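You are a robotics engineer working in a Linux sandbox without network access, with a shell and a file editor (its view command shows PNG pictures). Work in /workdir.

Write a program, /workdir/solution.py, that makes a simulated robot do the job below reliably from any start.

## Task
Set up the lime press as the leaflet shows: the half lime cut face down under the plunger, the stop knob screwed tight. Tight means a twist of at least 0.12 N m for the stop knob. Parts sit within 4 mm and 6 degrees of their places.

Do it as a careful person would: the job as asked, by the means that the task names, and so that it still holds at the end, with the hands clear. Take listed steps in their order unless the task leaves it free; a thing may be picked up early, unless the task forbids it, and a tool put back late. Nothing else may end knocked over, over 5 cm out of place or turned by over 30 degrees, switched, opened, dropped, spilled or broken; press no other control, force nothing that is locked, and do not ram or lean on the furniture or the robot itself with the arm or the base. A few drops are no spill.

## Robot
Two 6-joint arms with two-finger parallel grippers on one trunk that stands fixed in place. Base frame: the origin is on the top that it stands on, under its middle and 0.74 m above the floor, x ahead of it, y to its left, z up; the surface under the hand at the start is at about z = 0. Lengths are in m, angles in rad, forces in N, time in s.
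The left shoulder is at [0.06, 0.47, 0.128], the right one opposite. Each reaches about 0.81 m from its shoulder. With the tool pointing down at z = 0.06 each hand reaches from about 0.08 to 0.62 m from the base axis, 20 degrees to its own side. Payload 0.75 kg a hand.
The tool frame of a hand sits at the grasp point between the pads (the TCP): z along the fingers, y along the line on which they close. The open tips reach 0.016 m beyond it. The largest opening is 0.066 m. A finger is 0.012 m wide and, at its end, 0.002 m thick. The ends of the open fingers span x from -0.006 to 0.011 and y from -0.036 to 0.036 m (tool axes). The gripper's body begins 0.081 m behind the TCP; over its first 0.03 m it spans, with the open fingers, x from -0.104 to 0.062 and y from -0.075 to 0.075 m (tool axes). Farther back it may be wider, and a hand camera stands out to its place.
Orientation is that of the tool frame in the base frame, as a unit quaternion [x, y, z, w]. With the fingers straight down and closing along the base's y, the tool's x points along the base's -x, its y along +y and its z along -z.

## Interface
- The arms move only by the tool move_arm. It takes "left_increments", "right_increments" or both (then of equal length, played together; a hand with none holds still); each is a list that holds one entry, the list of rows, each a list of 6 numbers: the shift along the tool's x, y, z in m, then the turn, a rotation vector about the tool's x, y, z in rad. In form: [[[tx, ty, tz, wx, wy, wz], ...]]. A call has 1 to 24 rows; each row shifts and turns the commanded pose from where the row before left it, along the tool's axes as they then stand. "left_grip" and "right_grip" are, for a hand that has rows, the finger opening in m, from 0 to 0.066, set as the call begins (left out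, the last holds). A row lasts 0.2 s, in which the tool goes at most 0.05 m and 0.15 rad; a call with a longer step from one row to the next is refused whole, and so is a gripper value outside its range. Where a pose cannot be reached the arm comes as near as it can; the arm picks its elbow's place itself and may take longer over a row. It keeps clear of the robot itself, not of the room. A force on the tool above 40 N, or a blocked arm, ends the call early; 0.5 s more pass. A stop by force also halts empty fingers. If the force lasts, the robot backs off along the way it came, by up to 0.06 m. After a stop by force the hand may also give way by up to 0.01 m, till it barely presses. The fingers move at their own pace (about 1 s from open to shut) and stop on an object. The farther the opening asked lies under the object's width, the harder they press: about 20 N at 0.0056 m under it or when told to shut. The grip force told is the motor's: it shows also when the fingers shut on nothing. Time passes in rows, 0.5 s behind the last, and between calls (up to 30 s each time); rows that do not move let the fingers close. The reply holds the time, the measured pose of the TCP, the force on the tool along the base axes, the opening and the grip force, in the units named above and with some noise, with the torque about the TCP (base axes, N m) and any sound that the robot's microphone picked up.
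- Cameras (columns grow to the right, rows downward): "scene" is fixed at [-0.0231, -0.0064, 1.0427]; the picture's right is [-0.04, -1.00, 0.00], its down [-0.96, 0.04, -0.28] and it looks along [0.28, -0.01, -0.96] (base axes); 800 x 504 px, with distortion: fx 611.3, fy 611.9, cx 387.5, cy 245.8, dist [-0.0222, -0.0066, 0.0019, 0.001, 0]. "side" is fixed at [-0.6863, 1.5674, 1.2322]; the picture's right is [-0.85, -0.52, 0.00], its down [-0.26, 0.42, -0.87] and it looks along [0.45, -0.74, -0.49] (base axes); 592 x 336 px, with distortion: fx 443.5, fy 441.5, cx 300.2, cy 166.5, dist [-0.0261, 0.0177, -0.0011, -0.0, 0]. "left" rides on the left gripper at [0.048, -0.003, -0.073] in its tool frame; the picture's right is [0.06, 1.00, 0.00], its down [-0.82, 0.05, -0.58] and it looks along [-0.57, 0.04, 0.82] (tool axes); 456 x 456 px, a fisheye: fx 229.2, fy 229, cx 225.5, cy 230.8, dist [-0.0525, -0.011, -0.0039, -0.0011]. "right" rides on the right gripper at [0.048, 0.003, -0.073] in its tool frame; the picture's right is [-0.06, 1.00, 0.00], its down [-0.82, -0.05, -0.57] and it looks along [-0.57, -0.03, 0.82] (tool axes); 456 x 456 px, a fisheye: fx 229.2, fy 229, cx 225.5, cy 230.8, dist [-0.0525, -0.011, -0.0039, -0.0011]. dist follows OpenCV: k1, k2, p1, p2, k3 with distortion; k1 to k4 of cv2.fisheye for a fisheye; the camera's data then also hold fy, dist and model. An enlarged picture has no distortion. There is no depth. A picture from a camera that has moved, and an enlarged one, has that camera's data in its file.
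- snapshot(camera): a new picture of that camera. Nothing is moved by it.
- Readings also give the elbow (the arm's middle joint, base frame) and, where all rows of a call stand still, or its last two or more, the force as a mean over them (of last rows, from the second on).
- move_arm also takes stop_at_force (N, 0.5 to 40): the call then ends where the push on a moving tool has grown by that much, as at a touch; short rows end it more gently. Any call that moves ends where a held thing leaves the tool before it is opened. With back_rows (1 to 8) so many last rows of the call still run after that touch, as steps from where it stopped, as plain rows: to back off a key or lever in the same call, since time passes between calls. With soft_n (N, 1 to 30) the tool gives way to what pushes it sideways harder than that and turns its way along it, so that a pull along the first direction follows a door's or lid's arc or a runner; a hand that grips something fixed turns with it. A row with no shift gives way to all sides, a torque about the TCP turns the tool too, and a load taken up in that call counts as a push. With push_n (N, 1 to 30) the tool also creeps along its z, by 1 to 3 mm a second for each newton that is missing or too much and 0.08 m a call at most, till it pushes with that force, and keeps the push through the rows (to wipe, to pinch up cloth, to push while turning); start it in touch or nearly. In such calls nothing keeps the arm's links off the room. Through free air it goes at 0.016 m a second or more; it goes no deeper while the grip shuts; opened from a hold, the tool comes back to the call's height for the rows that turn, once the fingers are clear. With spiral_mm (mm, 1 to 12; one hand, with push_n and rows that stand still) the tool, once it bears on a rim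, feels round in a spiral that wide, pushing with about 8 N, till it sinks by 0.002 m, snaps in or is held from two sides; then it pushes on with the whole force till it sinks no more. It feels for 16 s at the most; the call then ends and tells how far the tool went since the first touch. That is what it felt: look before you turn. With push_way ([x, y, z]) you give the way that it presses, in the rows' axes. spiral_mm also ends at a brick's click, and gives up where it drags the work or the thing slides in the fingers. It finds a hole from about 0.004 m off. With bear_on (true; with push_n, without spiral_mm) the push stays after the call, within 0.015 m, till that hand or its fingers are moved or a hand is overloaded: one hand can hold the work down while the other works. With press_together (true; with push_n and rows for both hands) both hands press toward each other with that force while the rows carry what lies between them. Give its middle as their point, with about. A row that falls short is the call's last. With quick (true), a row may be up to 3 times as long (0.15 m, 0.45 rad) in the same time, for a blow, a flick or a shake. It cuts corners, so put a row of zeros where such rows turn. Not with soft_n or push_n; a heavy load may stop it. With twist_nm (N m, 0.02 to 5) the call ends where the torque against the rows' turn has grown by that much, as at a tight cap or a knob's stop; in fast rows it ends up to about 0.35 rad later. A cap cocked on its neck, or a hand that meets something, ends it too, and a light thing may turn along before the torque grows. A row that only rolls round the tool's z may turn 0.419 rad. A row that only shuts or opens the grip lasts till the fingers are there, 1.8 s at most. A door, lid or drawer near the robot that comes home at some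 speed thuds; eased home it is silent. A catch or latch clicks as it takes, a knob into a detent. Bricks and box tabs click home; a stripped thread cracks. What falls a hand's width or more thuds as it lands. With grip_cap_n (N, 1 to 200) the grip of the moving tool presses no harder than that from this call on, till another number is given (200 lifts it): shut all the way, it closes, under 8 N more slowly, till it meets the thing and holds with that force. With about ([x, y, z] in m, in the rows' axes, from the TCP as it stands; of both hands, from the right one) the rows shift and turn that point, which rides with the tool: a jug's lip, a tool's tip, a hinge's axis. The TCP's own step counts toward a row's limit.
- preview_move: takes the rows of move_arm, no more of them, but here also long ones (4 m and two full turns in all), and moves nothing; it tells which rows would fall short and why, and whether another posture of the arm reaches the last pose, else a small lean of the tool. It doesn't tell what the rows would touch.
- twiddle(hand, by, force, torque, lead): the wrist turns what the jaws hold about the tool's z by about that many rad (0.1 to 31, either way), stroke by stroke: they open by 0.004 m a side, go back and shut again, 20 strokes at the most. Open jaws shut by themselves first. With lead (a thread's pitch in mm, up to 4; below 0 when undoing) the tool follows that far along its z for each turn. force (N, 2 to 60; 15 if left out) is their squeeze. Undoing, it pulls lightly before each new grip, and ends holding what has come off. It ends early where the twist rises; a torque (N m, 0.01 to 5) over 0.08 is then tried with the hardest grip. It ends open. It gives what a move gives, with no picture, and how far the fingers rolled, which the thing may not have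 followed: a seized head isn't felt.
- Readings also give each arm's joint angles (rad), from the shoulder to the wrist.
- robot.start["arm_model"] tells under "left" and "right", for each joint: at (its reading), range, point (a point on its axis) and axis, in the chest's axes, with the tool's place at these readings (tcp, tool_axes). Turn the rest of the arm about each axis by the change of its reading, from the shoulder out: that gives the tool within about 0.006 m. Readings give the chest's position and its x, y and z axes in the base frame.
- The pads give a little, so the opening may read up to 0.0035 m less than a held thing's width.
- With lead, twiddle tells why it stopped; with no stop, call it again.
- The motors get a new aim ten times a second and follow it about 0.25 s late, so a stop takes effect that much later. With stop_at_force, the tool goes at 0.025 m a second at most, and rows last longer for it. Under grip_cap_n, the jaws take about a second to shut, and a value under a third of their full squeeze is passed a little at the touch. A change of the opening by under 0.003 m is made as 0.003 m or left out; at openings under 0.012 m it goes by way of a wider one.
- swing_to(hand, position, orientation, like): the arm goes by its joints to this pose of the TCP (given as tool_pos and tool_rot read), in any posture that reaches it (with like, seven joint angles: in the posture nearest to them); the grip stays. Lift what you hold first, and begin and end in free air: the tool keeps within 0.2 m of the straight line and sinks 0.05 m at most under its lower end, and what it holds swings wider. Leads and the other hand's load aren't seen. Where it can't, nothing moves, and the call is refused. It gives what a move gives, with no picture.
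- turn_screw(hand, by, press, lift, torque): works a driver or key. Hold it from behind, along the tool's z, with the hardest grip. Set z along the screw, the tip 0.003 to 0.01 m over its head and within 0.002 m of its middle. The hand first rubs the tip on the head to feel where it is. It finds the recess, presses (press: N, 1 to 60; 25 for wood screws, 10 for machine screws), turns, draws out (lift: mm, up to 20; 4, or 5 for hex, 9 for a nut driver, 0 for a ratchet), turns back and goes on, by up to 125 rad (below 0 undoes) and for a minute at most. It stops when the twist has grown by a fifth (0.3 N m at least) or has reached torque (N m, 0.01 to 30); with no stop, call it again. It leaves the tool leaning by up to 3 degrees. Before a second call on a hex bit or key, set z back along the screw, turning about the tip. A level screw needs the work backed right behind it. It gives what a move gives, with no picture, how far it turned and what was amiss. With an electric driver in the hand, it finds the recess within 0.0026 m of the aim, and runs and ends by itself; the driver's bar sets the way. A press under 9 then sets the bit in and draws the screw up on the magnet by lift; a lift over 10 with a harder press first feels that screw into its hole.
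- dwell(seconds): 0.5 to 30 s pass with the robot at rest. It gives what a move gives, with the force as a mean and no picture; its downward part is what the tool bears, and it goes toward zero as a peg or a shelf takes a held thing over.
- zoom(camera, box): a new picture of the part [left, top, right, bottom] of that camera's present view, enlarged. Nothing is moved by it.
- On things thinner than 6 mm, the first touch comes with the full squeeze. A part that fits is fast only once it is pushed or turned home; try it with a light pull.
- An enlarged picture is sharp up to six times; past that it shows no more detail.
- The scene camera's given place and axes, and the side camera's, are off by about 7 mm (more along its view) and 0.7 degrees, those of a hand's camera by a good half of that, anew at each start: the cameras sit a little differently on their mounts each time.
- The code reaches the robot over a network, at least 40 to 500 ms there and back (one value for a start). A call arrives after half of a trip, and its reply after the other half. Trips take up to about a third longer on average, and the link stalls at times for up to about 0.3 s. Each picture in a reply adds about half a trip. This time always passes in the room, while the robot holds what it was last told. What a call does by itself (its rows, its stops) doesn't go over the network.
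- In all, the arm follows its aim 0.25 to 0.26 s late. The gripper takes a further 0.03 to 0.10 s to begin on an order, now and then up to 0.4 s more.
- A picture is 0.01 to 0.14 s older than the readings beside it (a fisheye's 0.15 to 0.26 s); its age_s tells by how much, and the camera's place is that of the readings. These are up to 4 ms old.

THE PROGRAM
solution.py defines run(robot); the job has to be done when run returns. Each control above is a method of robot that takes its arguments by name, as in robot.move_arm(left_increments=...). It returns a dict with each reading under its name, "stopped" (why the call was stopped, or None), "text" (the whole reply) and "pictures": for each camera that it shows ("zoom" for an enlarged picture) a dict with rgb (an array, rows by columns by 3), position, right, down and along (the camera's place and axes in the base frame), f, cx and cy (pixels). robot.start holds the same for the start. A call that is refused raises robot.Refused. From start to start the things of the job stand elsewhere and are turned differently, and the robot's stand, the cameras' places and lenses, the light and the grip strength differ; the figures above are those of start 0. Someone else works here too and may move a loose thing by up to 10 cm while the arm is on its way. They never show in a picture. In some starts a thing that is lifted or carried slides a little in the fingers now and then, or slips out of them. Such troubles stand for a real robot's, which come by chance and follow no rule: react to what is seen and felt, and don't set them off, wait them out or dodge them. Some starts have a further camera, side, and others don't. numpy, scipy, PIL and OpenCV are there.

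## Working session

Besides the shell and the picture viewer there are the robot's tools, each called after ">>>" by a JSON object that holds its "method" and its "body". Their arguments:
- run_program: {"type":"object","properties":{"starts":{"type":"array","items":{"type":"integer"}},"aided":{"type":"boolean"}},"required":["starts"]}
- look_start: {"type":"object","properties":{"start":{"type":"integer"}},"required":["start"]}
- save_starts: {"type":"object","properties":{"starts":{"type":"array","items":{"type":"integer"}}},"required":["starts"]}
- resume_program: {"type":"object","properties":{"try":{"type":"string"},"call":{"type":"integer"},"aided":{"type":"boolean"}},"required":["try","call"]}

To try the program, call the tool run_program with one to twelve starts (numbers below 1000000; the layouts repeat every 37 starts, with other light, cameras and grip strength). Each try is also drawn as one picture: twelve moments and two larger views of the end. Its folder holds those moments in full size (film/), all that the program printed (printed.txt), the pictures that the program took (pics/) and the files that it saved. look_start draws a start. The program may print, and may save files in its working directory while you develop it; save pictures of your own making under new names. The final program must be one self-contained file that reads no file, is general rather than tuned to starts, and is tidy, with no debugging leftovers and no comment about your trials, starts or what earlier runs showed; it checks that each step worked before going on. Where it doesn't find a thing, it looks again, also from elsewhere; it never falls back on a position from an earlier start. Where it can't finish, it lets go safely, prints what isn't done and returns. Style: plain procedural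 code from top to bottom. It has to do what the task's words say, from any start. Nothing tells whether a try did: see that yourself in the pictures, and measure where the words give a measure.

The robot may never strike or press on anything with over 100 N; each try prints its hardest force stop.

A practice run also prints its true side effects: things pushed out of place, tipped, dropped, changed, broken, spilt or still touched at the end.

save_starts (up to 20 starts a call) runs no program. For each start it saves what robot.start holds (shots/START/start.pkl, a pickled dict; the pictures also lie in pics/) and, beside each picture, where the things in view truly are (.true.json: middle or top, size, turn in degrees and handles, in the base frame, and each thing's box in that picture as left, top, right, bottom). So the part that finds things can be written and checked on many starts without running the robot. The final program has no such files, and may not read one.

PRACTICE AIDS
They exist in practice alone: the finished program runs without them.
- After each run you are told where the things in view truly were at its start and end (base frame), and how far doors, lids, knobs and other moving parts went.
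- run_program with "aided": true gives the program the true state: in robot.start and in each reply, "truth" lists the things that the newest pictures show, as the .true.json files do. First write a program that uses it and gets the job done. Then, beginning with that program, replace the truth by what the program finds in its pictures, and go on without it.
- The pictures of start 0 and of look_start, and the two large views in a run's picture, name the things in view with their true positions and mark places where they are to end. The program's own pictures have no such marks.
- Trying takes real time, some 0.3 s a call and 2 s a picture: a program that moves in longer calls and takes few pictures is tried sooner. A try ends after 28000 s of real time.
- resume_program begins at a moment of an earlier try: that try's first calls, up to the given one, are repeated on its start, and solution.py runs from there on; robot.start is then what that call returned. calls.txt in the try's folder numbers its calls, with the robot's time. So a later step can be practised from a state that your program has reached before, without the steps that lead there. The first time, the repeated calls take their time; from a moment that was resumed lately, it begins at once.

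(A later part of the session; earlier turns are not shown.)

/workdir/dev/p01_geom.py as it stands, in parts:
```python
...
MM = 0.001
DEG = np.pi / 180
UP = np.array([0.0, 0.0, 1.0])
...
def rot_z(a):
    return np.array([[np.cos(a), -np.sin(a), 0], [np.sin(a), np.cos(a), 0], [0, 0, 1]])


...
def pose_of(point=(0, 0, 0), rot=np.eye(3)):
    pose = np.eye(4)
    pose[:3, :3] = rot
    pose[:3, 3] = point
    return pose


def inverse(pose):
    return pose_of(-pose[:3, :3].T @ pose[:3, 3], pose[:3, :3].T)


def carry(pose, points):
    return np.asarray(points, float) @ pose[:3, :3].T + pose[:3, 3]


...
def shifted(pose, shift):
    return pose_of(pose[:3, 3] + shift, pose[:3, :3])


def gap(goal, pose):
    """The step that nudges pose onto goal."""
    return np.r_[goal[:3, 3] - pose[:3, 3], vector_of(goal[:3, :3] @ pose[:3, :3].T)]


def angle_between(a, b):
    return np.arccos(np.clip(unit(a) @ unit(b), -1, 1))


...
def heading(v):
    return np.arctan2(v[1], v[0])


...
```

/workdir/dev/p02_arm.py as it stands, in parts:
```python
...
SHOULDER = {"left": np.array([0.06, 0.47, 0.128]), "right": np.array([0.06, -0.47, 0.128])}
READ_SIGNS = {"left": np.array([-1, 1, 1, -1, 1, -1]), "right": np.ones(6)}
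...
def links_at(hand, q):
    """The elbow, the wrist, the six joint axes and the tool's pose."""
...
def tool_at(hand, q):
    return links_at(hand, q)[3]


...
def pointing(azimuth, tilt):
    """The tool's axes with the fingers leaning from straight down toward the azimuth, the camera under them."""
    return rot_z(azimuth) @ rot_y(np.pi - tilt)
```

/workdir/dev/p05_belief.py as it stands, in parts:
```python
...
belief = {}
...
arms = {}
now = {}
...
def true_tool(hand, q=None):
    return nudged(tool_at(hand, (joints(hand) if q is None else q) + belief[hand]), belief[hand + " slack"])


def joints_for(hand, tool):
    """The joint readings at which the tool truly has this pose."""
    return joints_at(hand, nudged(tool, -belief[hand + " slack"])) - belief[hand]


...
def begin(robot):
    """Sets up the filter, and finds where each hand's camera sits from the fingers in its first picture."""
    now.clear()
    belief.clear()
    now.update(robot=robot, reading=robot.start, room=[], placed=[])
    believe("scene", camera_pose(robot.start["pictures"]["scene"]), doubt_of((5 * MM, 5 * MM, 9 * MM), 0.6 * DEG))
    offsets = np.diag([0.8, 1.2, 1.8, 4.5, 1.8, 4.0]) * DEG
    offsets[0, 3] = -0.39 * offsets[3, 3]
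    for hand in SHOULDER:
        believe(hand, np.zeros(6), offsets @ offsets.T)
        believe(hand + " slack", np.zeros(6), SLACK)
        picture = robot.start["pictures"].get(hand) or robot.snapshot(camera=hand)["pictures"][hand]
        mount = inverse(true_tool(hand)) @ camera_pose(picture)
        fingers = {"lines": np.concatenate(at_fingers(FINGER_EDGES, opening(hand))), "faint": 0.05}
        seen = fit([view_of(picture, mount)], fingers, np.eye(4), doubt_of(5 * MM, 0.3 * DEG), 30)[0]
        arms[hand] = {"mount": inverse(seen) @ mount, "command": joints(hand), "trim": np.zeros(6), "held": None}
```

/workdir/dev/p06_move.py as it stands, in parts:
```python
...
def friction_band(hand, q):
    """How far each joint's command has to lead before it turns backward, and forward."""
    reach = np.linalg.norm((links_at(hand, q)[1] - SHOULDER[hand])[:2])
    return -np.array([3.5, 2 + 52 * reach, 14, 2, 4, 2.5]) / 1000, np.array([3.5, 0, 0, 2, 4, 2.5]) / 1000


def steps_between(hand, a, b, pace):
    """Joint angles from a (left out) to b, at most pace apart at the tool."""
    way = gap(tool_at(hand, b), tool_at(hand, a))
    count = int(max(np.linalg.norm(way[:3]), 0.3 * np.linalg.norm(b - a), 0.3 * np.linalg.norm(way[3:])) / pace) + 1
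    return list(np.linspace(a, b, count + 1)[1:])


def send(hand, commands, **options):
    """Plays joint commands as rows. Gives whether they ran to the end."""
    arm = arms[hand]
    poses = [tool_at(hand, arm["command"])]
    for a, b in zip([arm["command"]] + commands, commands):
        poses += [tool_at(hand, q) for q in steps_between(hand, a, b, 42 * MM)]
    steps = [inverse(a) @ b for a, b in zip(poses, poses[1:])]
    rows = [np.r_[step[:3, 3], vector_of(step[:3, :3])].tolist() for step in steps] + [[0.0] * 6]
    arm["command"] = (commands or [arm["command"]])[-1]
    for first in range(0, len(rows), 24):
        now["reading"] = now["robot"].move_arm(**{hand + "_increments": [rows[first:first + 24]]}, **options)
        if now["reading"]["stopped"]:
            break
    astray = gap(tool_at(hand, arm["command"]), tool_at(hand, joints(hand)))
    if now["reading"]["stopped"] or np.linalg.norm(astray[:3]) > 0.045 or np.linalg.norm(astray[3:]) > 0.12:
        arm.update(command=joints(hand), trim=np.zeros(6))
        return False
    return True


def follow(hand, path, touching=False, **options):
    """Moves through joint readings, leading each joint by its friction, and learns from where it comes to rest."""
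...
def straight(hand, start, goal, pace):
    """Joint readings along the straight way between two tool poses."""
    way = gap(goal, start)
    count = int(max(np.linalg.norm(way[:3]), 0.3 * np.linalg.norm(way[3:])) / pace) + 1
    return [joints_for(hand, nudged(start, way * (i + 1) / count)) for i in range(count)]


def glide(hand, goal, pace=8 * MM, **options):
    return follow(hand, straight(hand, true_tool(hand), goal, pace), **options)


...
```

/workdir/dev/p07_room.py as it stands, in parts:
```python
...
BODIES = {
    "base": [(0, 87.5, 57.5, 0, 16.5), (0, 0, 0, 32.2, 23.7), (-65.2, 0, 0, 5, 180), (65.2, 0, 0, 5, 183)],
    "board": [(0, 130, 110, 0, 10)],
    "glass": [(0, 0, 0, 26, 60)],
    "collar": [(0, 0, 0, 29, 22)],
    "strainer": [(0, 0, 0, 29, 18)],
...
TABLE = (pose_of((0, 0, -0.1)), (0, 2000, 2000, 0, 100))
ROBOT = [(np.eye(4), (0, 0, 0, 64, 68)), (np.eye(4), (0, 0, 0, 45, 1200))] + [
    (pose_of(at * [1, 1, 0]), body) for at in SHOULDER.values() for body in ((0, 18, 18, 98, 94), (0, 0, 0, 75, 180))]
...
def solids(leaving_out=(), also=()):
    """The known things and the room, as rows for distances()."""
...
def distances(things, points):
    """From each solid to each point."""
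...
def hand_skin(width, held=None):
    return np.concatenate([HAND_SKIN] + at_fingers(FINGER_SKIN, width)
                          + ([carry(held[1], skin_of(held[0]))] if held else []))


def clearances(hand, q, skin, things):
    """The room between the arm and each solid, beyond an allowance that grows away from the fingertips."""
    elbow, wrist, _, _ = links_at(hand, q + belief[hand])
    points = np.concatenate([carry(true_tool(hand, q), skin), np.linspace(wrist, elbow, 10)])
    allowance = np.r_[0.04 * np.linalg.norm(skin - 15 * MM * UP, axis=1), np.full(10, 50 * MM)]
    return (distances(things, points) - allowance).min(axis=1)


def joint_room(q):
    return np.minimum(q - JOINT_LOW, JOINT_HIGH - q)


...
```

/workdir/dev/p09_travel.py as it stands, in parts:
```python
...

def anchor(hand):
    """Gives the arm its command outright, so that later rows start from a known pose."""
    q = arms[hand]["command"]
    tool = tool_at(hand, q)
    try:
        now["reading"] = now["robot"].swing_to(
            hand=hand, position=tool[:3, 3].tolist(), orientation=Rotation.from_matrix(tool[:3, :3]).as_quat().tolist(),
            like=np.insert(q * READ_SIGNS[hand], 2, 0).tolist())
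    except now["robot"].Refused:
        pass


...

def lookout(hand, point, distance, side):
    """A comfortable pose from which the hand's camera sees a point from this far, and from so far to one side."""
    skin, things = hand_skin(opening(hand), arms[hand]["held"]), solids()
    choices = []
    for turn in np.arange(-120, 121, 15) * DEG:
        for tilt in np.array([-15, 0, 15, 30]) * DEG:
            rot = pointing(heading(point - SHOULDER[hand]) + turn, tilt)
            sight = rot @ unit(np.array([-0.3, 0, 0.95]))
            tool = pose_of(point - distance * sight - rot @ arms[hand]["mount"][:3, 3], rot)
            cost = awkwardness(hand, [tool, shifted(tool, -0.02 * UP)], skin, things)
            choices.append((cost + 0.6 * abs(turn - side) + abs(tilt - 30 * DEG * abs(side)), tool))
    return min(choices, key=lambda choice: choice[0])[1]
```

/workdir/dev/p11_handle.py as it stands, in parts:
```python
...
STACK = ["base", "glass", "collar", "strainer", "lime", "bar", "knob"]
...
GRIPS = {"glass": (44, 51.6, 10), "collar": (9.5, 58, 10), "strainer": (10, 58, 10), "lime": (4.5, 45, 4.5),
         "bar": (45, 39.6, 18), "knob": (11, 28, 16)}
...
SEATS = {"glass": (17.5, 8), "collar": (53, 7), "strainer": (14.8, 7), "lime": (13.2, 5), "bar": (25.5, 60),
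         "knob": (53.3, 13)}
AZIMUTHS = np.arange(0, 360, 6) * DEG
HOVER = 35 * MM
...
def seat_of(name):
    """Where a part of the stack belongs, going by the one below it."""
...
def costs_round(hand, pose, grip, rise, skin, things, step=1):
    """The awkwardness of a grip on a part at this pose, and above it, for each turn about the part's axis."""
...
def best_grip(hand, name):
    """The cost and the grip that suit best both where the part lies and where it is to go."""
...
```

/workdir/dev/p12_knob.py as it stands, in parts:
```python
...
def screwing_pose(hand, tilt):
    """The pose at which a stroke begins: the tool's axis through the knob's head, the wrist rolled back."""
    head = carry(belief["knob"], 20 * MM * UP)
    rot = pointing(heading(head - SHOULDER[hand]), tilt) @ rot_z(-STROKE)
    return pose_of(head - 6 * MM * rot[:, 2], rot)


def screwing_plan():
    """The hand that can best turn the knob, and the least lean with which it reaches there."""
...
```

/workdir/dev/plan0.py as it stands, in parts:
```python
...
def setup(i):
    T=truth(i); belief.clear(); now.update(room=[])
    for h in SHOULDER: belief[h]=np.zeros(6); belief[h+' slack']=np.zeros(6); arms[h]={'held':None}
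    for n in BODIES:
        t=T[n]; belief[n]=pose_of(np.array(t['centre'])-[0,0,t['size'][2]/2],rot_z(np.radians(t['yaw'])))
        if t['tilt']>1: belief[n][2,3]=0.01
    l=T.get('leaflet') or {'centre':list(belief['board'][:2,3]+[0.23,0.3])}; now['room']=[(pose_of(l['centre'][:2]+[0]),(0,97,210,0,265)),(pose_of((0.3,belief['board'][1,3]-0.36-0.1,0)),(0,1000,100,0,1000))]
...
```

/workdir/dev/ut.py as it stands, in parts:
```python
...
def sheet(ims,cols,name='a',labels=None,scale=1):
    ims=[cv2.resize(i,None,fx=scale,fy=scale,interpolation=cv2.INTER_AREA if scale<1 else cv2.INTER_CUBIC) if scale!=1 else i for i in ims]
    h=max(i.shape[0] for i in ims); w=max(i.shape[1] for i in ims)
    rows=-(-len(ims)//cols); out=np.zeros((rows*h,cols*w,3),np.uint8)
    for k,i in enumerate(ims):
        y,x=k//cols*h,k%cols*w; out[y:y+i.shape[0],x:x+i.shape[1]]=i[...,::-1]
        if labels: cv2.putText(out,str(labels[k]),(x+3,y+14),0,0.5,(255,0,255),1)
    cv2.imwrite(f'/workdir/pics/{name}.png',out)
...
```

```bash
cd /workdir/dev && python3 - <<'E'
s=open('p09_travel.py').read()
a=s.index('def anchor'); b=s.index('def lookout')
s=s[:a]+'''LOOSE_THINGS = (np.eye(4), (0, 2000, 2000, 0, 65))
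RISES = [rise * UP for rise in (0.02, 0.06, 0.11, 0.17)]
ASIDES = [rot_z(a) @ shift for a in np.arange(8) * np.pi / 4 for shift in ((0.06, 0, 0.005), (0.12, 0, 0.05))]


def anchor(hand):
    """Gives the arm its present pose outright, so that later rows start from a known command."""
    q = joints(hand) + np.mean(friction_band(hand, joints(hand)), axis=0)
    tool = tool_at(hand, q)
    try:
        now["reading"] = now["robot"].swing_to(
            hand=hand, position=tool[:3, 3].tolist(), orientation=Rotation.from_matrix(tool[:3, :3]).as_quat().tolist(),
            like=np.insert(q * READ_SIGNS[hand], 2, 0).tolist())
        arms[hand].update(command=q, trim=np.zeros(6), adrift=False)
    except now["robot"].Refused:
        pass


def toil(hand, path, skin, things, least, budget=np.inf):
    """How long and how narrow a path is. The last solid only counts as narrow; the others must leave the least room."""
    total = 0.0
    for q in path:
        room = clearances(hand, q, skin, things)
        total += 1 + 10 * np.exp(-max(room.min(), 0) / (8 * MM))
        if total > budget or np.any((room < least)[:-1]):
            return np.inf
    return total


def ways_out(hand, tool, skin, things):
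    """Short ways from a pose, up and then aside, as joint readings with their toil."""
    first = joints_for(hand, tool)
    least = np.minimum(clearances(hand, first, skin, things) - 1.5 * MM, 2 * MM)
    ways = [(0.0, [first])]
    for shifts in (RISES, ASIDES):
        for cost, path in list(ways):
            start = true_tool(hand, path[-1])
            for leg in (straight(hand, start, shifted(start, shift), 12 * MM) for shift in shifts):
                if joint_room(np.array(leg)).min() > min(0, joint_room(first).min() - 0.02):
                    ways.append((cost + 2 + toil(hand, leg, skin, things, least), path + leg + leg[-1:]))
        ways = [way for way in ways if way[0] < np.inf]
    return ways


def route(hand, goal):
    """Joint readings that lead to the goal: out of the present place, well above the things, and in again."""
    skin, things = hand_skin(opening(hand), arms[hand]["held"]), solids(also=[LOOSE_THINGS])
    outs, backs = (ways_out(hand, end, skin, things) for end in (true_tool(hand), goal))
    pairs = [(out_cost + back_cost, 0.3 * np.linalg.norm(out[-1] - back[-1]) / (18 * MM), out, back)
             for out_cost, out in outs for back_cost, back in backs]
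    lowest, best = np.inf, None
    for count, (cost, length, out, back) in enumerate(sorted(pairs, key=lambda pair: pair[0] + pair[1])):
        if cost + length > lowest or count > (120 if best else 2000):
            break
        across = steps_between(hand, out[-1], back[-1], 18 * MM)
        cost += toil(hand, across, skin, things, min(3 * len(across) - 3, 12) * MM, lowest - cost)
        if cost < lowest:
            lowest, best = cost, out[1:] + across + back[::-1][1:]
    return best


def travel(hand, goal):
    """Goes to a pose by a clear way, if there is one. Tells whether it got there."""
    if arms[hand]["adrift"] or np.abs(arms[hand]["trim"]).max() > 0.018:
        anchor(hand)
    path = route(hand, goal)
    return path is not None and follow(hand, path)


def park(hand):
    """Takes the hand to its own side, where it hides nothing."""
    side = np.sign(SHOULDER[hand][1])
    goal = pose_of((0.3, 0.43 * side, 0.38), pointing(-15 * DEG * side, 12 * DEG))
    if "base" in belief:
        travel(hand, goal) or travel(hand, goal)
    else:
        tool = true_tool(hand)
        glide(hand, shifted(tool, max(0.29 - tool[2, 3], 0.01) * UP), 20 * MM)
        glide(hand, goal, 25 * MM)
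    anchor(hand)


'''+s[b:]
open('p09_travel.py','w').write(s)
def sub(f,a,b):
    s=open(f).read(); assert s.count(a)==1,(f,a,s.count(a)); open(f,'w').write(s.replace(a,b))
sub('p05_belief.py','''        arms[hand] = {"mount": inverse(seen) @ mount, "command": joints(hand), "trim": np.zeros(6), "held": None}''',
'''        arms[hand] = {"mount": inverse(seen) @ mount, "command": joints(hand), "trim": np.zeros(6), "adrift": False,
                      "held": None}''')
sub('p06_move.py','''        if now["reading"]["stopped"]:
            break
    astray = gap(tool_at(hand, arm["command"]), tool_at(hand, joints(hand)))
    if now["reading"]["stopped"] or np.linalg.norm(astray[:3]) > 0.045 or np.linalg.norm(astray[3:]) > 0.12:
        arm.update(command=joints(hand), trim=np.zeros(6))
        return False
    return True
''','''        astray = gap(tool_at(hand, arm["command"]), tool_at(hand, joints(hand)))
        lost = first + 24 >= len(rows) and (np.linalg.norm(astray[:3]) > 0.045 or np.linalg.norm(astray[3:]) > 0.12)
        if now["reading"]["stopped"] or "out of reach" in now["reading"]["text"] or lost:
            arm.update(command=joints(hand), trim=np.zeros(6), adrift=True)
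            return False
    return True
''')
E
cat > plan1.py <<'E'
"""Offline walk through all travels of every layout."""
from plan0 import *
np.set_printoptions(precision=1,suppress=True,linewidth=220)
Q={}; WD={}
def joints(h): return Q[h]
def opening(h): return WD[h]
def go(h,goal,tag):
    t=time.time(); p=route(h,goal); t=time.time()-t
    if p is None: res='%s:NONE'%tag
    else:
        skin=hand_skin(WD[h],arms[h]['held']); th=solids(); room=np.array([clearances(h,q,skin,th).min() for q in p])
        mid=room[4:-4].min()/MM if len(p)>10 else 99
        res='%s:%d/%.0f'%(tag,len(p),mid) if (mid<10 or len(p)>90 or t>3) else ''
        if t>3: res+='(%.0fs)'%t
    Q[h]=joints_for(h,goal); TT.append(t)
    if res: print(res,end=' ')
TT=[]
for i in map(int,sys.argv[1:]):
  for flip in (0,1):
    setup(i); now['placed']=[]; print(i,flip,end=': ')
    if flip: belief['base']=belief['base']@pose_of(rot=rot_z(np.pi))
    for h in SHOULDER:
        side=np.sign(SHOULDER[h][1]); Q[h]=joints_for(h,pose_of((0.3, 0.43 * side, 0.38), pointing(-15 * DEG * side, 12 * DEG))); WD[h]=0.066
        arms[h]['mount']=pose_of((0.048,0,-0.073))
    h='right'; P=true_tool(h)
    for side in (0,1,-1): go(h,lookout(h,belief["base"][:3, 3] + 0.06 * UP, 0.26 if side else 0.34, side),'cal')
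    for n in STACK[1:]:
        WD[h]=min(66,GRIPS[n][1]+20)*MM
        cost,grip=best_grip(h,n)
        if cost>8: print('%s cost %.0f'%(n,cost),end=' ')
        above=[belief[n]@shifted(grip,r*UP) for r in np.linspace(0.09,HOVER,4)]
        go(h,next((t for t in above if joint_room(joints_for(h,t)).min()>=0),above[-1]),n+'1')
        go(h,above[-1],n+'2')
        arms[h]['held']=(n,inverse(grip)); WD[h]=GRIPS[n][1]*MM
        depth=SEATS[n][1]*MM; step=30 if n=='bar' else 1
        costs=costs_round(h,seat_of(n),grip,depth+10*MM,hand_skin(min(66,GRIPS[n][1]+9)*MM),solids(),step)
        seat=seat_of(n)@pose_of(rot=rot_z(AZIMUTHS[::step][np.argmin(costs)]))
        go(h,shifted(seat@grip,(depth+16*MM)*UP),n+'3')
        belief[n]=seat; arms[h]['held']=None; WD[h]=min(66,GRIPS[n][1]+9)*MM
        Q[h]=joints_for(h,shifted(seat@grip,HOVER*UP))
        if joint_room(Q[h]).min()<-0.02: print(n,'letgo %.2f'%joint_room(Q[h]).min(),end=' ')
    hand,tilt=screwing_plan()
    if hand=='left':
        go('right',P,'park')
        for side in (0,1,-1): go(hand,lookout(hand,belief["base"][:3, 3] + 0.06 * UP, 0.26 if side else 0.34, side),'calL')
    WD[hand]=0.042; go(hand,shifted(screwing_pose(hand,tilt),25*MM*UP),'screw')
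    print(hand,round(tilt/DEG),flush=True)
print('time',np.mean(TT),np.max(TT))
E
export OMP_NUM_THREADS=1 OPENBLAS_NUM_THREADS=1; (timeout 560 python3 plan1.py 30 3 2 22 0 1 4 > /tmp/p1.txt 2>&1 &  timeout 560 python3 plan1.py 5 6 7 8 9 10 11 > /tmp/p2.txt 2>&1; wait); cat /tmp/p1.txt /tmp/p2.txt
```

```text
30 0: Traceback (most recent call last):
  File "/workdir/dev/plan1.py", line 25, in <module>
    h='right'; P=true_tool(h)
                 ~~~~~~~~~^^^
  File "<string>", line 63, in true_tool
  File "<string>", line 57, in joints
KeyError: 'reading'
5 0: Traceback (most recent call last):
  File "/workdir/dev/plan1.py", line 25, in <module>
    h='right'; P=true_tool(h)
                 ~~~~~~~~~^^^
  File "<string>", line 63, in true_tool
  File "<string>", line 57, in joints
KeyError: 'reading'
```

```bash
cd /workdir/dev && sed -i 's/^from plan0 import \*/exec(open("plan0.py").read().split("GH=")[0])/' plan1.py; export OMP_NUM_THREADS=1 OPENBLAS_NUM_THREADS=1; (timeout 560 python3 plan1.py 30 3 2 22 > /tmp/p1.txt 2>&1 &  timeout 560 python3 plan1.py 0 1 4 5 > /tmp/p2.txt 2>&1; wait); cat /tmp/p1.txt /tmp/p2.txt
```

```text
30 0: glass3:NONE collar1:42/1 strainer1:54/9 lime3:95/11 left 0
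30 1: glass3:NONE collar1:42/-0 strainer1:46/10 lime1:70/8 lime3:95/11 bar1:40/3 left 0
3 0: right 17
3 1: left 0
2 0: glass3:47/7 left 5
2 1: glass3:47/7 collar1:51/8 strainer1:NONE right 0
22 0: left 11
22 1: left 0
time 0.929216673374176 3.1185529232025146
0 0: left 0
0 1: left 0
1 0: left 0
1 1: right 3
4 0: right 0
4 1: right 0
5 0: left 0
5 1: right 0
time 0.9611301856736342 2.4777097702026367
```

```bash
cd /workdir/dev && cat > t4.py <<'E'
exec(open('plan1.py').read().split('TT=[]')[0]); TT=[]
def names_of(leaving_out=()):
    held=[a['held'][0] for a in arms.values() if a['held']]
    return [n+str(i) for n in BODIES for i,b in enumerate(BODIES[n]) if n in belief and n not in leaving_out and n not in held]+['table','foot','trunk','s1','s2','s3','s4','wall','leaflet','x']
def audit(hand,path,width,every=1):
    skin=hand_skin(width,arms[hand]['held']); things=solids(); N=names_of()
    for q in path[::every]:
        c=clearances(hand,q,skin,things); k=np.argmin(c); t=true_tool(hand,q)
        elbow,wrist,_,_=links_at(hand,q+belief[hand]); pts=np.concatenate([carry(t,skin),np.linspace(wrist,elbow,10)])
        j=np.argmin(distances(things,pts)[k])
        print(t[:3,3]/MM,'q',q.round(2).tolist(),N[k],'%.1f'%(c[k]/MM),skin[j]/MM if j<len(skin) else 'arm')
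setup(30); now['placed']=[]; h='right'; Q[h]=np.array([0.13,-0.4,1.46,0,1.86,-0.1]); n='glass'
print(belief['base'][:3,3], heading(belief['base'][:3,0])/DEG)
cost,grip=best_grip(h,n); print(cost, angle_between(grip[:3,2],-UP)/DEG)
arms[h]['held']=(n,inverse(grip)); WD[h]=0.0516; depth=0.008
costs=costs_round(h,seat_of(n),grip,depth+10*MM,hand_skin(0.06),solids(),1)
seat=seat_of(n)@pose_of(rot=rot_z(AZIMUTHS[np.argmin(costs)])); print(costs.min())
goal=shifted(seat@grip,(depth+16*MM)*UP); print(heading(goal[:3,2])/DEG)
skin,things=hand_skin(WD[h],arms[h]['held']),solids(also=[LOOSE_THINGS])
audit(h,[joints_for(h,goal)],WD[h])
for c,p in ways_out(h,goal,skin,things): print(round(c),(true_tool(h,p[-1])[:3,3]-goal[:3,3])/MM,clearances(h,p[-1],skin,things)[:-1].min()/MM)
for a in range(0,360,45):
    print(a); audit(h,straight(h,goal,shifted(goal,0.06*rot_z(a*DEG)[:,0]),20*MM),WD[h])
E
python3 t4.py
```

```text
[0.2 0.1 0. ] 105.0
2.724758032606569 29.99999999999999
1.3495077385876568
26.999999999999947
[211.   98.  100.7] q [1.45, 0.66, 1.09, -0.48, 1.13, 1.13] base2 2.8 [-21.  -66.2 -79. ]
0 [ 0. -0. -0.] 2.785706102806246
24 [ 0.  0. 20.] 6.8421068472878
41 [ 0.  0. 60.] 14.558590886148687
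46 [  0.   0. 110.] 19.963000714778897
0
[226.   98.  100.7] q [1.42, 0.67, 1.08, -0.47, 1.12, 1.1] base2 -6.0 [-15.8 -57.4 -79. ]
[241.   98.  100.7] q [1.4, 0.68, 1.06, -0.46, 1.11, 1.07] base2 -7.6 [  5.2 -48.8 -63. ]
[256.   98.  100.7] q [1.37, 0.69, 1.04, -0.45, 1.11, 1.04] base2 -5.6 [ 28.  -42.5 -45. ]
[271.   98.  100.7] q [1.34, 0.71, 1.01, -0.44, 1.11, 1.01] base2 -6.0 [ 24.2 -39.7 -85.8]
45
[221.6 108.6 100.7] q [1.44, 0.71, 1.0, -0.47, 1.15, 1.1] base2 -6.3 [-15.8 -66.2 -79. ]
[232.2 119.2 100.7] q [1.42, 0.77, 0.9, -0.45, 1.19, 1.06] base2 -7.5 [ -6.1 -75.  -85.8]
[242.8 129.8 100.7] q [1.4, 0.84, 0.77, -0.44, 1.23, 1.02] base3 -7.8 [-13.6  48.8 -72. ]
[253.4 140.4 100.7] q [1.39, 0.92, 0.61, -0.42, 1.3, 0.97] base3 -6.7 [ 25.   46.  -36.8]
90
[211.  118.  100.7] q [1.46, 0.75, 0.93, -0.47, 1.19, 1.1] base2 -2.6 [-21. -75. -79.]
[211.  138.  100.7] q [1.46, 0.86, 0.73, -0.45, 1.28, 1.06] base3 -6.1 [ 7.4 27.8 12. ]
[210.7 154.8 100. ] q [1.46, 1.0, 0.46, -0.44, 1.39, 1.01] base3 1.2 [40.3 19.5 44.5]
135
[200.4 108.6 100.7] q [1.47, 0.7, 1.02, -0.48, 1.16, 1.14] base2 7.3 [-21. -75. -79.]
[189.8 119.2 100.7] q [1.5, 0.75, 0.94, -0.48, 1.21, 1.14] trunk 1.2 [  45.   -19.3 -235. ]
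[179.2 129.8 100.7] q [1.52, 0.8, 0.85, -0.47, 1.25, 1.14] trunk -8.9 [  45.   -32.1 -235. ]
[168.6 140.4 100.7] q [1.54, 0.86, 0.74, -0.47, 1.31, 1.13] trunk -18.7 [  45.  -45. -235.]
180
[196.   98.  100.7] q [1.48, 0.66, 1.1, -0.49, 1.13, 1.16] trunk 6.9 [  45.     6.4 -235. ]
[181.   98.  100.7] q [1.51, 0.65, 1.11, -0.49, 1.14, 1.19] trunk -6.1 [  45.    -6.4 -235. ]
[166.   98.  100.7] q [1.54, 0.65, 1.12, -0.5, 1.16, 1.22] trunk -19.0 [  45.    -6.4 -235. ]
[151.   98.  100.7] q [1.57, 0.65, 1.12, -0.5, 1.17, 1.25] trunk -32.6 [  45.   -19.3 -235. ]
225
[200.4  87.4 100.7] q [1.47, 0.62, 1.17, -0.49, 1.1, 1.17] base2 2.6 [-28.  -48.8 -45. ]
[189.8  76.8 100.7] q [1.49, 0.57, 1.25, -0.5, 1.08, 1.2] trunk -7.7 [  45.    19.3 -235. ]
[179.2  66.2 100.7] q [1.51, 0.53, 1.32, -0.51, 1.07, 1.24] trunk -21.8 [  45.    19.3 -235. ]
[168.6  55.5 100.7] q [1.53, 0.49, 1.38, -0.53, 1.05, 1.27] trunk -35.6 [  45.    32.1 -235. ]
270
[211.   83.  100.7] q [1.45, 0.6, 1.2, -0.49, 1.08, 1.15] base2 -6.0 [-26.2 -48.8 -54. ]
[211.   68.  100.7] q [1.45, 0.55, 1.29, -0.5, 1.05, 1.17] base2 -6.2 [-11.3 -37.6 -12.2]
[211.   53.  100.7] q [1.44, 0.5, 1.38, -0.51, 1.01, 1.19] base2 -5.3 [ 18.3 -24.6  57.3]
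[211.   38.  100.7] q [1.44, 0.45, 1.46, -0.52, 0.98, 1.2] trunk -3.7 [  45.   45. -235.]
315
[221.6  87.4 100.7] q [1.43, 0.62, 1.16, -0.48, 1.09, 1.13] base2 -7.7 [-15.6 -48.8 -54. ]
[232.2  76.8 100.7] q [1.41, 0.59, 1.22, -0.48, 1.06, 1.12] base2 -6.3 [ -3.4 -36.1 -45. ]
[242.8  66.2 100.7] q [1.38, 0.56, 1.27, -0.48, 1.03, 1.1] base2 -5.8 [-15.8 -22.1 -79. ]
[253.4  55.5 100.7] q [1.36, 0.53, 1.32, -0.48, 1.0, 1.09] base2 -5.9 [-15.8  -4.4 -79. ]
```

```bash
cd /workdir/dev && python3 - <<'E'
from ut import *
a=cv2.imread('/workdir/shots/0/pics/000_side.png')[...,::-1] if glob.glob('/workdir/shots/0/pics/000_side.png') else None
b=cv2.imread('/workdir/shots/30/pics/000_scene.png')[...,::-1]
sheet([cv2.resize(a[:,150:450],None,fx=1.5,fy=1.5,interpolation=cv2.INTER_CUBIC),b],2)
E
```

```text
(no output)
```

View /workdir/pics/a.png

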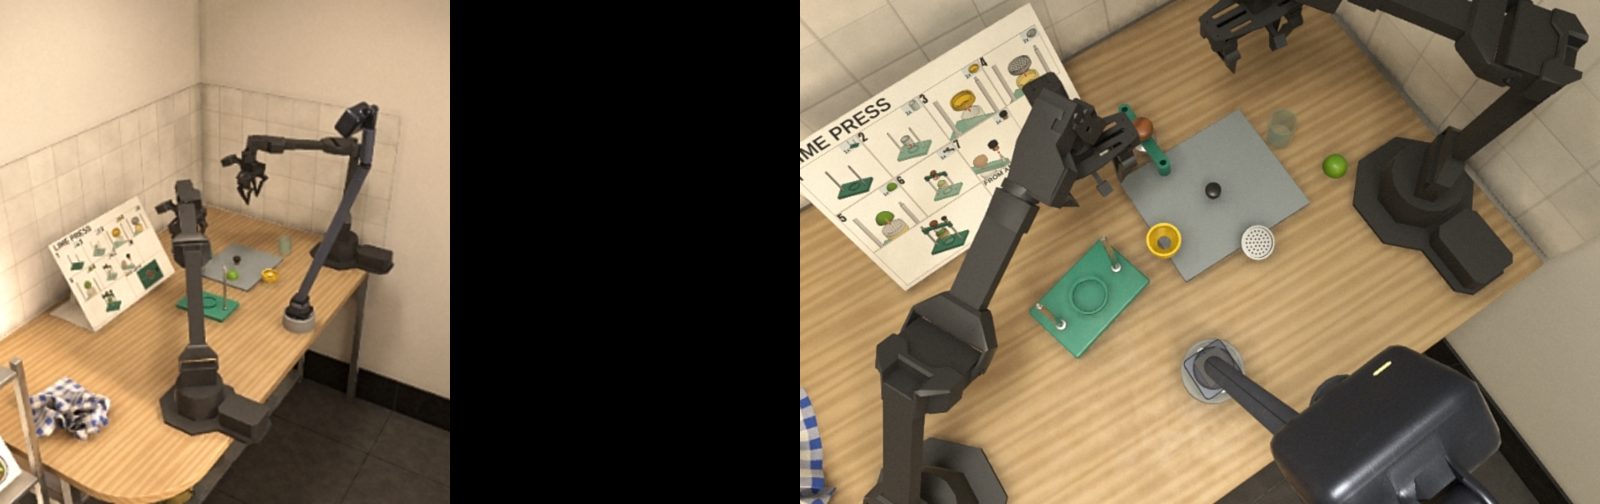

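```bash
cd /workdir/dev && cat > sub.py <<'E'
def sub(f,a,b):
    s=open(f).read(); assert s.count(a)==1,(f,a,s.count(a)); open(f,'w').write(s.replace(a,b))
def between(f,a,b,new):
    s=open(f).read(); i=s.index(a); j=s.index(b,i) if b else len(s); open(f,'w').write(s[:i]+new+s[j:])
E
python3 - <<'E'
from sub import *
sub('p07_room.py','ROBOT = [(np.eye(4), (0, 0, 0, 64, 68)), (np.eye(4), (0, 0, 0, 45, 1200))] + [','ROBOT = [(np.eye(4), body) for body in ((0, 0, 0, 62, 66), (0, 0, 0, 36, 120), (-15, 0, 0, 20, 1200))] + [')
sub('lib.py',"'foot',","'foot','foot2',")
between('p09_travel.py','def ways_out','def travel','''def ways_out(hand, tool, skin, things, wander):
    """Short ways from a pose, as joint readings with their toil: up, then aside, then so many in any direction."""
    first = joints_for(hand, tool)
    least = np.minimum(clearances(hand, first, skin, things) - 1.5 * MM, 2 * MM)
    ways, dice = [(0.0, [first])], np.random.default_rng(0)

    def extend(cost, path, leg, least):
        if joint_room(np.array(leg)).min() > min(0, joint_room(first).min() - 0.02):
            cost += 2 + toil(hand, leg, skin, things, least)
            ways.extend([(cost, path + leg + leg[-1:])] if cost < np.inf else [])

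    for shifts in (RISES, ASIDES):
        for cost, path in list(ways):
            start = true_tool(hand, path[-1])
            for shift in shifts:
                extend(cost, path, straight(hand, start, shifted(start, shift), 12 * MM), least)
    for _ in range(wander):
        cost, path = ways[dice.integers(len(ways))]
        extend(cost, path, steps_between(hand, path[-1], path[-1] + dice.normal(0, 0.2, 6), 12 * MM), 8 * MM)
    return ways


def route(hand, goal, wander):
    """Joint readings that lead to the goal: out of the present place, well above the things, and in again."""
    skin, things = hand_skin(opening(hand), arms[hand]["held"]), solids(also=[LOOSE_THINGS])
    outs, backs = (ways_out(hand, end, skin, things, wander) for end in (true_tool(hand), goal))
    pairs = [(out_cost + back_cost, 0.3 * np.linalg.norm(out[-1] - back[-1]) / (18 * MM), out, back)
             for out_cost, out in outs for back_cost, back in backs]
    pairs.sort(key=lambda pair: pair[0] + pair[1])
    lowest, best = np.inf, None
    for count, (cost, length, out, back) in enumerate(pairs[:200] + pairs[200::len(pairs) // 400 + 1]):
        if cost + length > lowest or best and count > 120:
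            break
        across = steps_between(hand, out[-1], back[-1], 18 * MM)
        cost += toil(hand, across, skin, things, min(3 * len(across) - 3, 12) * MM, lowest - cost)
        if cost < lowest:
            lowest, best = cost, out[1:] + across + back[::-1][1:]
    return best


''')
sub('p09_travel.py','    path = route(hand, goal)\n','    path = route(hand, goal, 0) or route(hand, goal, 500)\n')
sub('plan1.py','p=route(h,goal);','p=route(h,goal,0); tag+="" if p else "*"; p=p or route(h,goal,500);')
sub('plan1.py','if (mid<10 or','if ("*" in tag or mid<8 or')
E
export OMP_NUM_THREADS=1 OPENBLAS_NUM_THREADS=1; (timeout 570 python3 plan1.py 30 2 6 7 8 9 10 11 12 > /tmp/p1.txt 2>&1 &  timeout 570 python3 plan1.py 13 14 15 16 17 18 19 20 21 > /tmp/p2.txt 2>&1; wait); cat /tmp/p1.txt /tmp/p2.txt
```

```text
30 0: strainer1:39/6 lime3:98/11 left 0
30 1: lime1:102/13 lime3:98/11 left 0
2 0: glass3:47/7 left 5
2 1: glass3:47/7 collar1:51/8 strainer1*:83/8(8s) right 0
6 0: lime3:30/6 left 0
6 1: lime3:30/6 left 0
7 0: right 0
7 1: left 0
8 0: left 0
8 1: left 0
9 0: left 0
9 1: left 0
10 0: left 0
10 1: left 0
11 0: glass3*:75/11(9s) collar1:61/2 collar3:53/4 right 0
11 1: glass3*:46/12(8s) collar1*:89/10(7s) collar3:51/4 left 0
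12 0: left 0
13 0: right 0
13 1: left 0
14 0: right 0
14 1: left 0
15 0: left 0
15 1: left 0
16 0: left 0
16 1: bar3:89/6 right 0
17 0: strainer1:52/5 right 0
17 1: strainer1:49/6 left 0
18 0: lime3:49/1 right 0
18 1: lime3:49/1 left 0
19 0: left 0
19 1: right 14
20 0: left 0
20 1: left 0
21 0: glass3:102/15 strainer1:39/7 strainer3:63/7 left 0
21 1: glass3:102/15 strainer3:65/7 right 0
time 0.9096551781350916 2.600376605987549
```

```bash
cd /workdir/dev && python3 - <<'E'
s=open('plan1.py').read()
s=s.replace("    Q[h]=joints_for(h,goal); TT.append(t)","    if p is not None and os.environ.get('AUD')==tag: print(); audit(h,[q for q,r in zip(p,room) if r<0.012],WD[h])\n    Q[h]=joints_for(h,goal); TT.append(t)")
s=s.replace("Q={}; WD={}","import os\nexec(open('lib.py').read()[open('lib.py').read().index('def names_of'):])\nQ={}; WD={}")
s=s.replace("for flip in (0,1):","for flip in ((0,) if os.environ.get('AUD') else (0,1)):")
open('plan1.py','w').write(s)
E
export OMP_NUM_THREADS=1 OPENBLAS_NUM_THREADS=1; (AUD=collar1 timeout 570 python3 plan1.py 11 > /tmp/p1.txt 2>&1 & AUD=lime3 timeout 570 python3 plan1.py 18 > /tmp/p2.txt 2>&1; wait); cat /tmp/p1.txt /tmp/p2.txt
```

```text
11 0: glass3*:75/11(9s) 
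[195.9  63.9 121.4] q [1.56, 0.78, 0.88, -0.69, 1.58, 1.72] base2 8.0 [-28.  56. -45.]
[195.9  63.9 131.4] q [1.56, 0.77, 0.85, -0.69, 1.61, 1.7] base3 8.0 [-28. -56. -45.]
[195.9  63.9 141.4] q [1.56, 0.77, 0.82, -0.69, 1.63, 1.68] base3 8.5 [-24.2 -53.2 -36.8]
[195.9  63.9 151.4] q [1.56, 0.77, 0.79, -0.69, 1.66, 1.66] base3 9.6 [-21.4 -50.4 -28.6]
[195.9  63.9 161.4] q [1.56, 0.77, 0.75, -0.7, 1.68, 1.64] base3 11.9 [-18.6 -47.6 -20.4]
[215.9  63.9 173. ] q [1.52, 0.78, 0.7, -0.7, 1.7, 1.58] base2 8.9 [  8.3  47.6 -20.4]
[225.9  63.9 173.9] q [1.5, 0.79, 0.69, -0.7, 1.69, 1.56] base2 6.0 [ 13.6  47.6 -20.4]
[235.9  63.9 174.7] q [1.48, 0.79, 0.67, -0.7, 1.69, 1.54] base2 2.0 [ 22.   50.4 -28.6]
[245.9  63.9 175.5] q [1.46, 0.8, 0.65, -0.7, 1.68, 1.52] base2 4.0 [ 22.   50.4 -28.6]
[255.9  63.9 176.4] q [1.45, 0.81, 0.63, -0.7, 1.68, 1.5] base2 6.9 [ 25.   53.2 -36.8]
[255.9  63.9 176.4] q [1.45, 0.81, 0.63, -0.7, 1.68, 1.5] base2 6.9 [ 25.   53.2 -36.8]
collar1:61/2 collar3:53/4 right 0
time 1.3799465461210771 9.07970643043518
18 0: 
[339.   22.6  65. ] q [1.02, 0.72, 1.04, 0.1, 1.25, -0.61] wall 1.3 [  34.  -75. -106.]
[339.   22.6  75. ] q [1.02, 0.71, 1.01, 0.1, 1.27, -0.61] wall 1.3 [  34.  -75. -106.]
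[339.   22.6  85. ] q [1.02, 0.7, 0.99, 0.1, 1.3, -0.6] wall 1.3 [  34.  -75. -106.]
[339.   22.6  95. ] q [1.02, 0.7, 0.97, 0.1, 1.33, -0.6] wall 1.3 [  34.  -75. -106.]
[339.   22.6 105. ] q [1.02, 0.69, 0.94, 0.1, 1.36, -0.6] wall 1.3 [  34.  -75. -106.]
[339.   22.6 115. ] q [1.02, 0.69, 0.91, 0.1, 1.39, -0.59] wall 1.3 [  34.  -75. -106.]
[339.   22.6 115. ] q [1.02, 0.69, 0.91, 0.1, 1.39, -0.59] wall 1.3 [  34.  -75. -106.]
[331.3  14.9 119.5] q [1.03, 0.64, 0.99, 0.1, 1.37, -0.59] wall 9.0 [  34.  -75. -106.]
[300.5 -16.  137.7] q [1.05, 0.46, 1.23, 0.1, 1.3, -0.58] base3 11.7 [-28.   45.5 -45. ]
[292.8 -23.7 142.3] q [1.05, 0.42, 1.28, 0.09, 1.29, -0.57] base3 10.0 [-28.   45.5 -45. ]
[234.3  68.8 149.5] q [1.27, 0.67, 0.83, -0.04, 1.47, 0.23] base3 11.7 [ 29. -34. -45.]
[234.3  68.8 139.5] q [1.27, 0.67, 0.87, -0.04, 1.43, 0.23] base3 10.7 [ 29. -34. -45.]
lime3:49/1 right 0
time 0.7462013743140481 1.4182324409484863
```

```bash
cd /workdir/dev && python3 - <<'E'
from sub import *
between('p09_travel.py','def ways_out','def route','''def ways_out(hand, tool, skin, things, wander):
    """Short ways from a pose, as joint readings with their toil: up, then aside, then so many in any direction."""
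    first = joints_for(hand, tool)
    ways, dice = [(0.0, [first])], np.random.default_rng(0)

    def extend(cost, path, leg, margin):
        if joint_room(np.array(leg)).min() > min(0, joint_room(first).min() - 0.02):
            least = np.minimum(clearances(hand, path[-1], skin, things) - 1.5 * MM, margin)
            cost += 2 + toil(hand, leg, skin, things, least)
            ways.extend([(cost, path + leg + leg[-1:])] if cost < np.inf else [])

    for shifts, margin in ((RISES, 2 * MM), (ASIDES, 8 * MM)):
        for cost, path in list(ways):
            start = true_tool(hand, path[-1])
            for shift in shifts:
                extend(cost, path, straight(hand, start, shifted(start, shift), 12 * MM), margin)
    for _ in range(wander):
        cost, path = ways[dice.integers(len(ways))]
        extend(cost, path, steps_between(hand, path[-1], path[-1] + dice.normal(0, 0.2, 6), 12 * MM), 10 * MM)
    return ways


''')
E
export OMP_NUM_THREADS=1 OPENBLAS_NUM_THREADS=1; (timeout 570 python3 plan1.py 11 2 23 24 25 26 27 28 29 > /tmp/p1.txt 2>&1 &  timeout 570 python3 plan1.py 30 31 32 33 34 35 36 21 > /tmp/p2.txt 2>&1; wait); cat /tmp/p1.txt /tmp/p2.txt
```

```text
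11 0: glass3*:83/13(10s) collar1*:82/12(8s) right 0
11 1: glass3*:46/12(10s) collar1*:95/10(9s) collar3*:63/11(11s) left 0
2 0: glass3*:58/10(11s) left 5
2 1: glass3*:56/11(13s) collar1*:59/16(10s) collar3*:65/14(13s) strainer1*:100/12(10s) right 0
23 0: left 0
23 1: left 0
24 0: glass3:83/19(3s) left 0
24 1: right 0
25 0: glass3:94/13(3s) collar1*:39/21(8s) lime3*:54/20(14s) right 0
25 1: glass3:94/13(3s) collar1*:39/21(7s) left 0
26 0: glass3:115/13 strainer3:74/-2 screw:94/55 right 0
26 1: glass1:90/35(3s) glass3:115/13 strainer3:74/-2 screw:96/27 right 0
27 0: collar cost 10 collar1*:77/17(5s) collar2:27/6 collar3:74/3 lime3:68/4 left 0
27 1: collar cost 10 collar1*:77/17(5s) collar2:27/6 collar3:74/3 lime3:68/4 left 0
30 0: lime3:98/11 left 0
30 1: lime1:102/13 lime3:98/11 left 0
31 0: glass3:103/18 left 0
31 1: glass3:103/18 right 0
32 0: left 0
32 1: right 0
33 0: glass3:93/18(3s) right 0
33 1: glass3:93/18(3s) left 0
34 0: screw:83/27(3s) left 0
34 1: left 0
35 0: collar3*:83/23(11s) lime1:59/7 left 0
35 1: collar3*:109/10(10s) left 0
36 0: glass3:91/19 collar3:92/17 left 0
36 1: glass3:91/19 collar3:92/17 left 0
21 0: glass3:102/15 strainer3:52/7 left 0
21 1: glass3:102/15 strainer3:63/7 right 0
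time 1.0427578204870225 10.554903984069824
```

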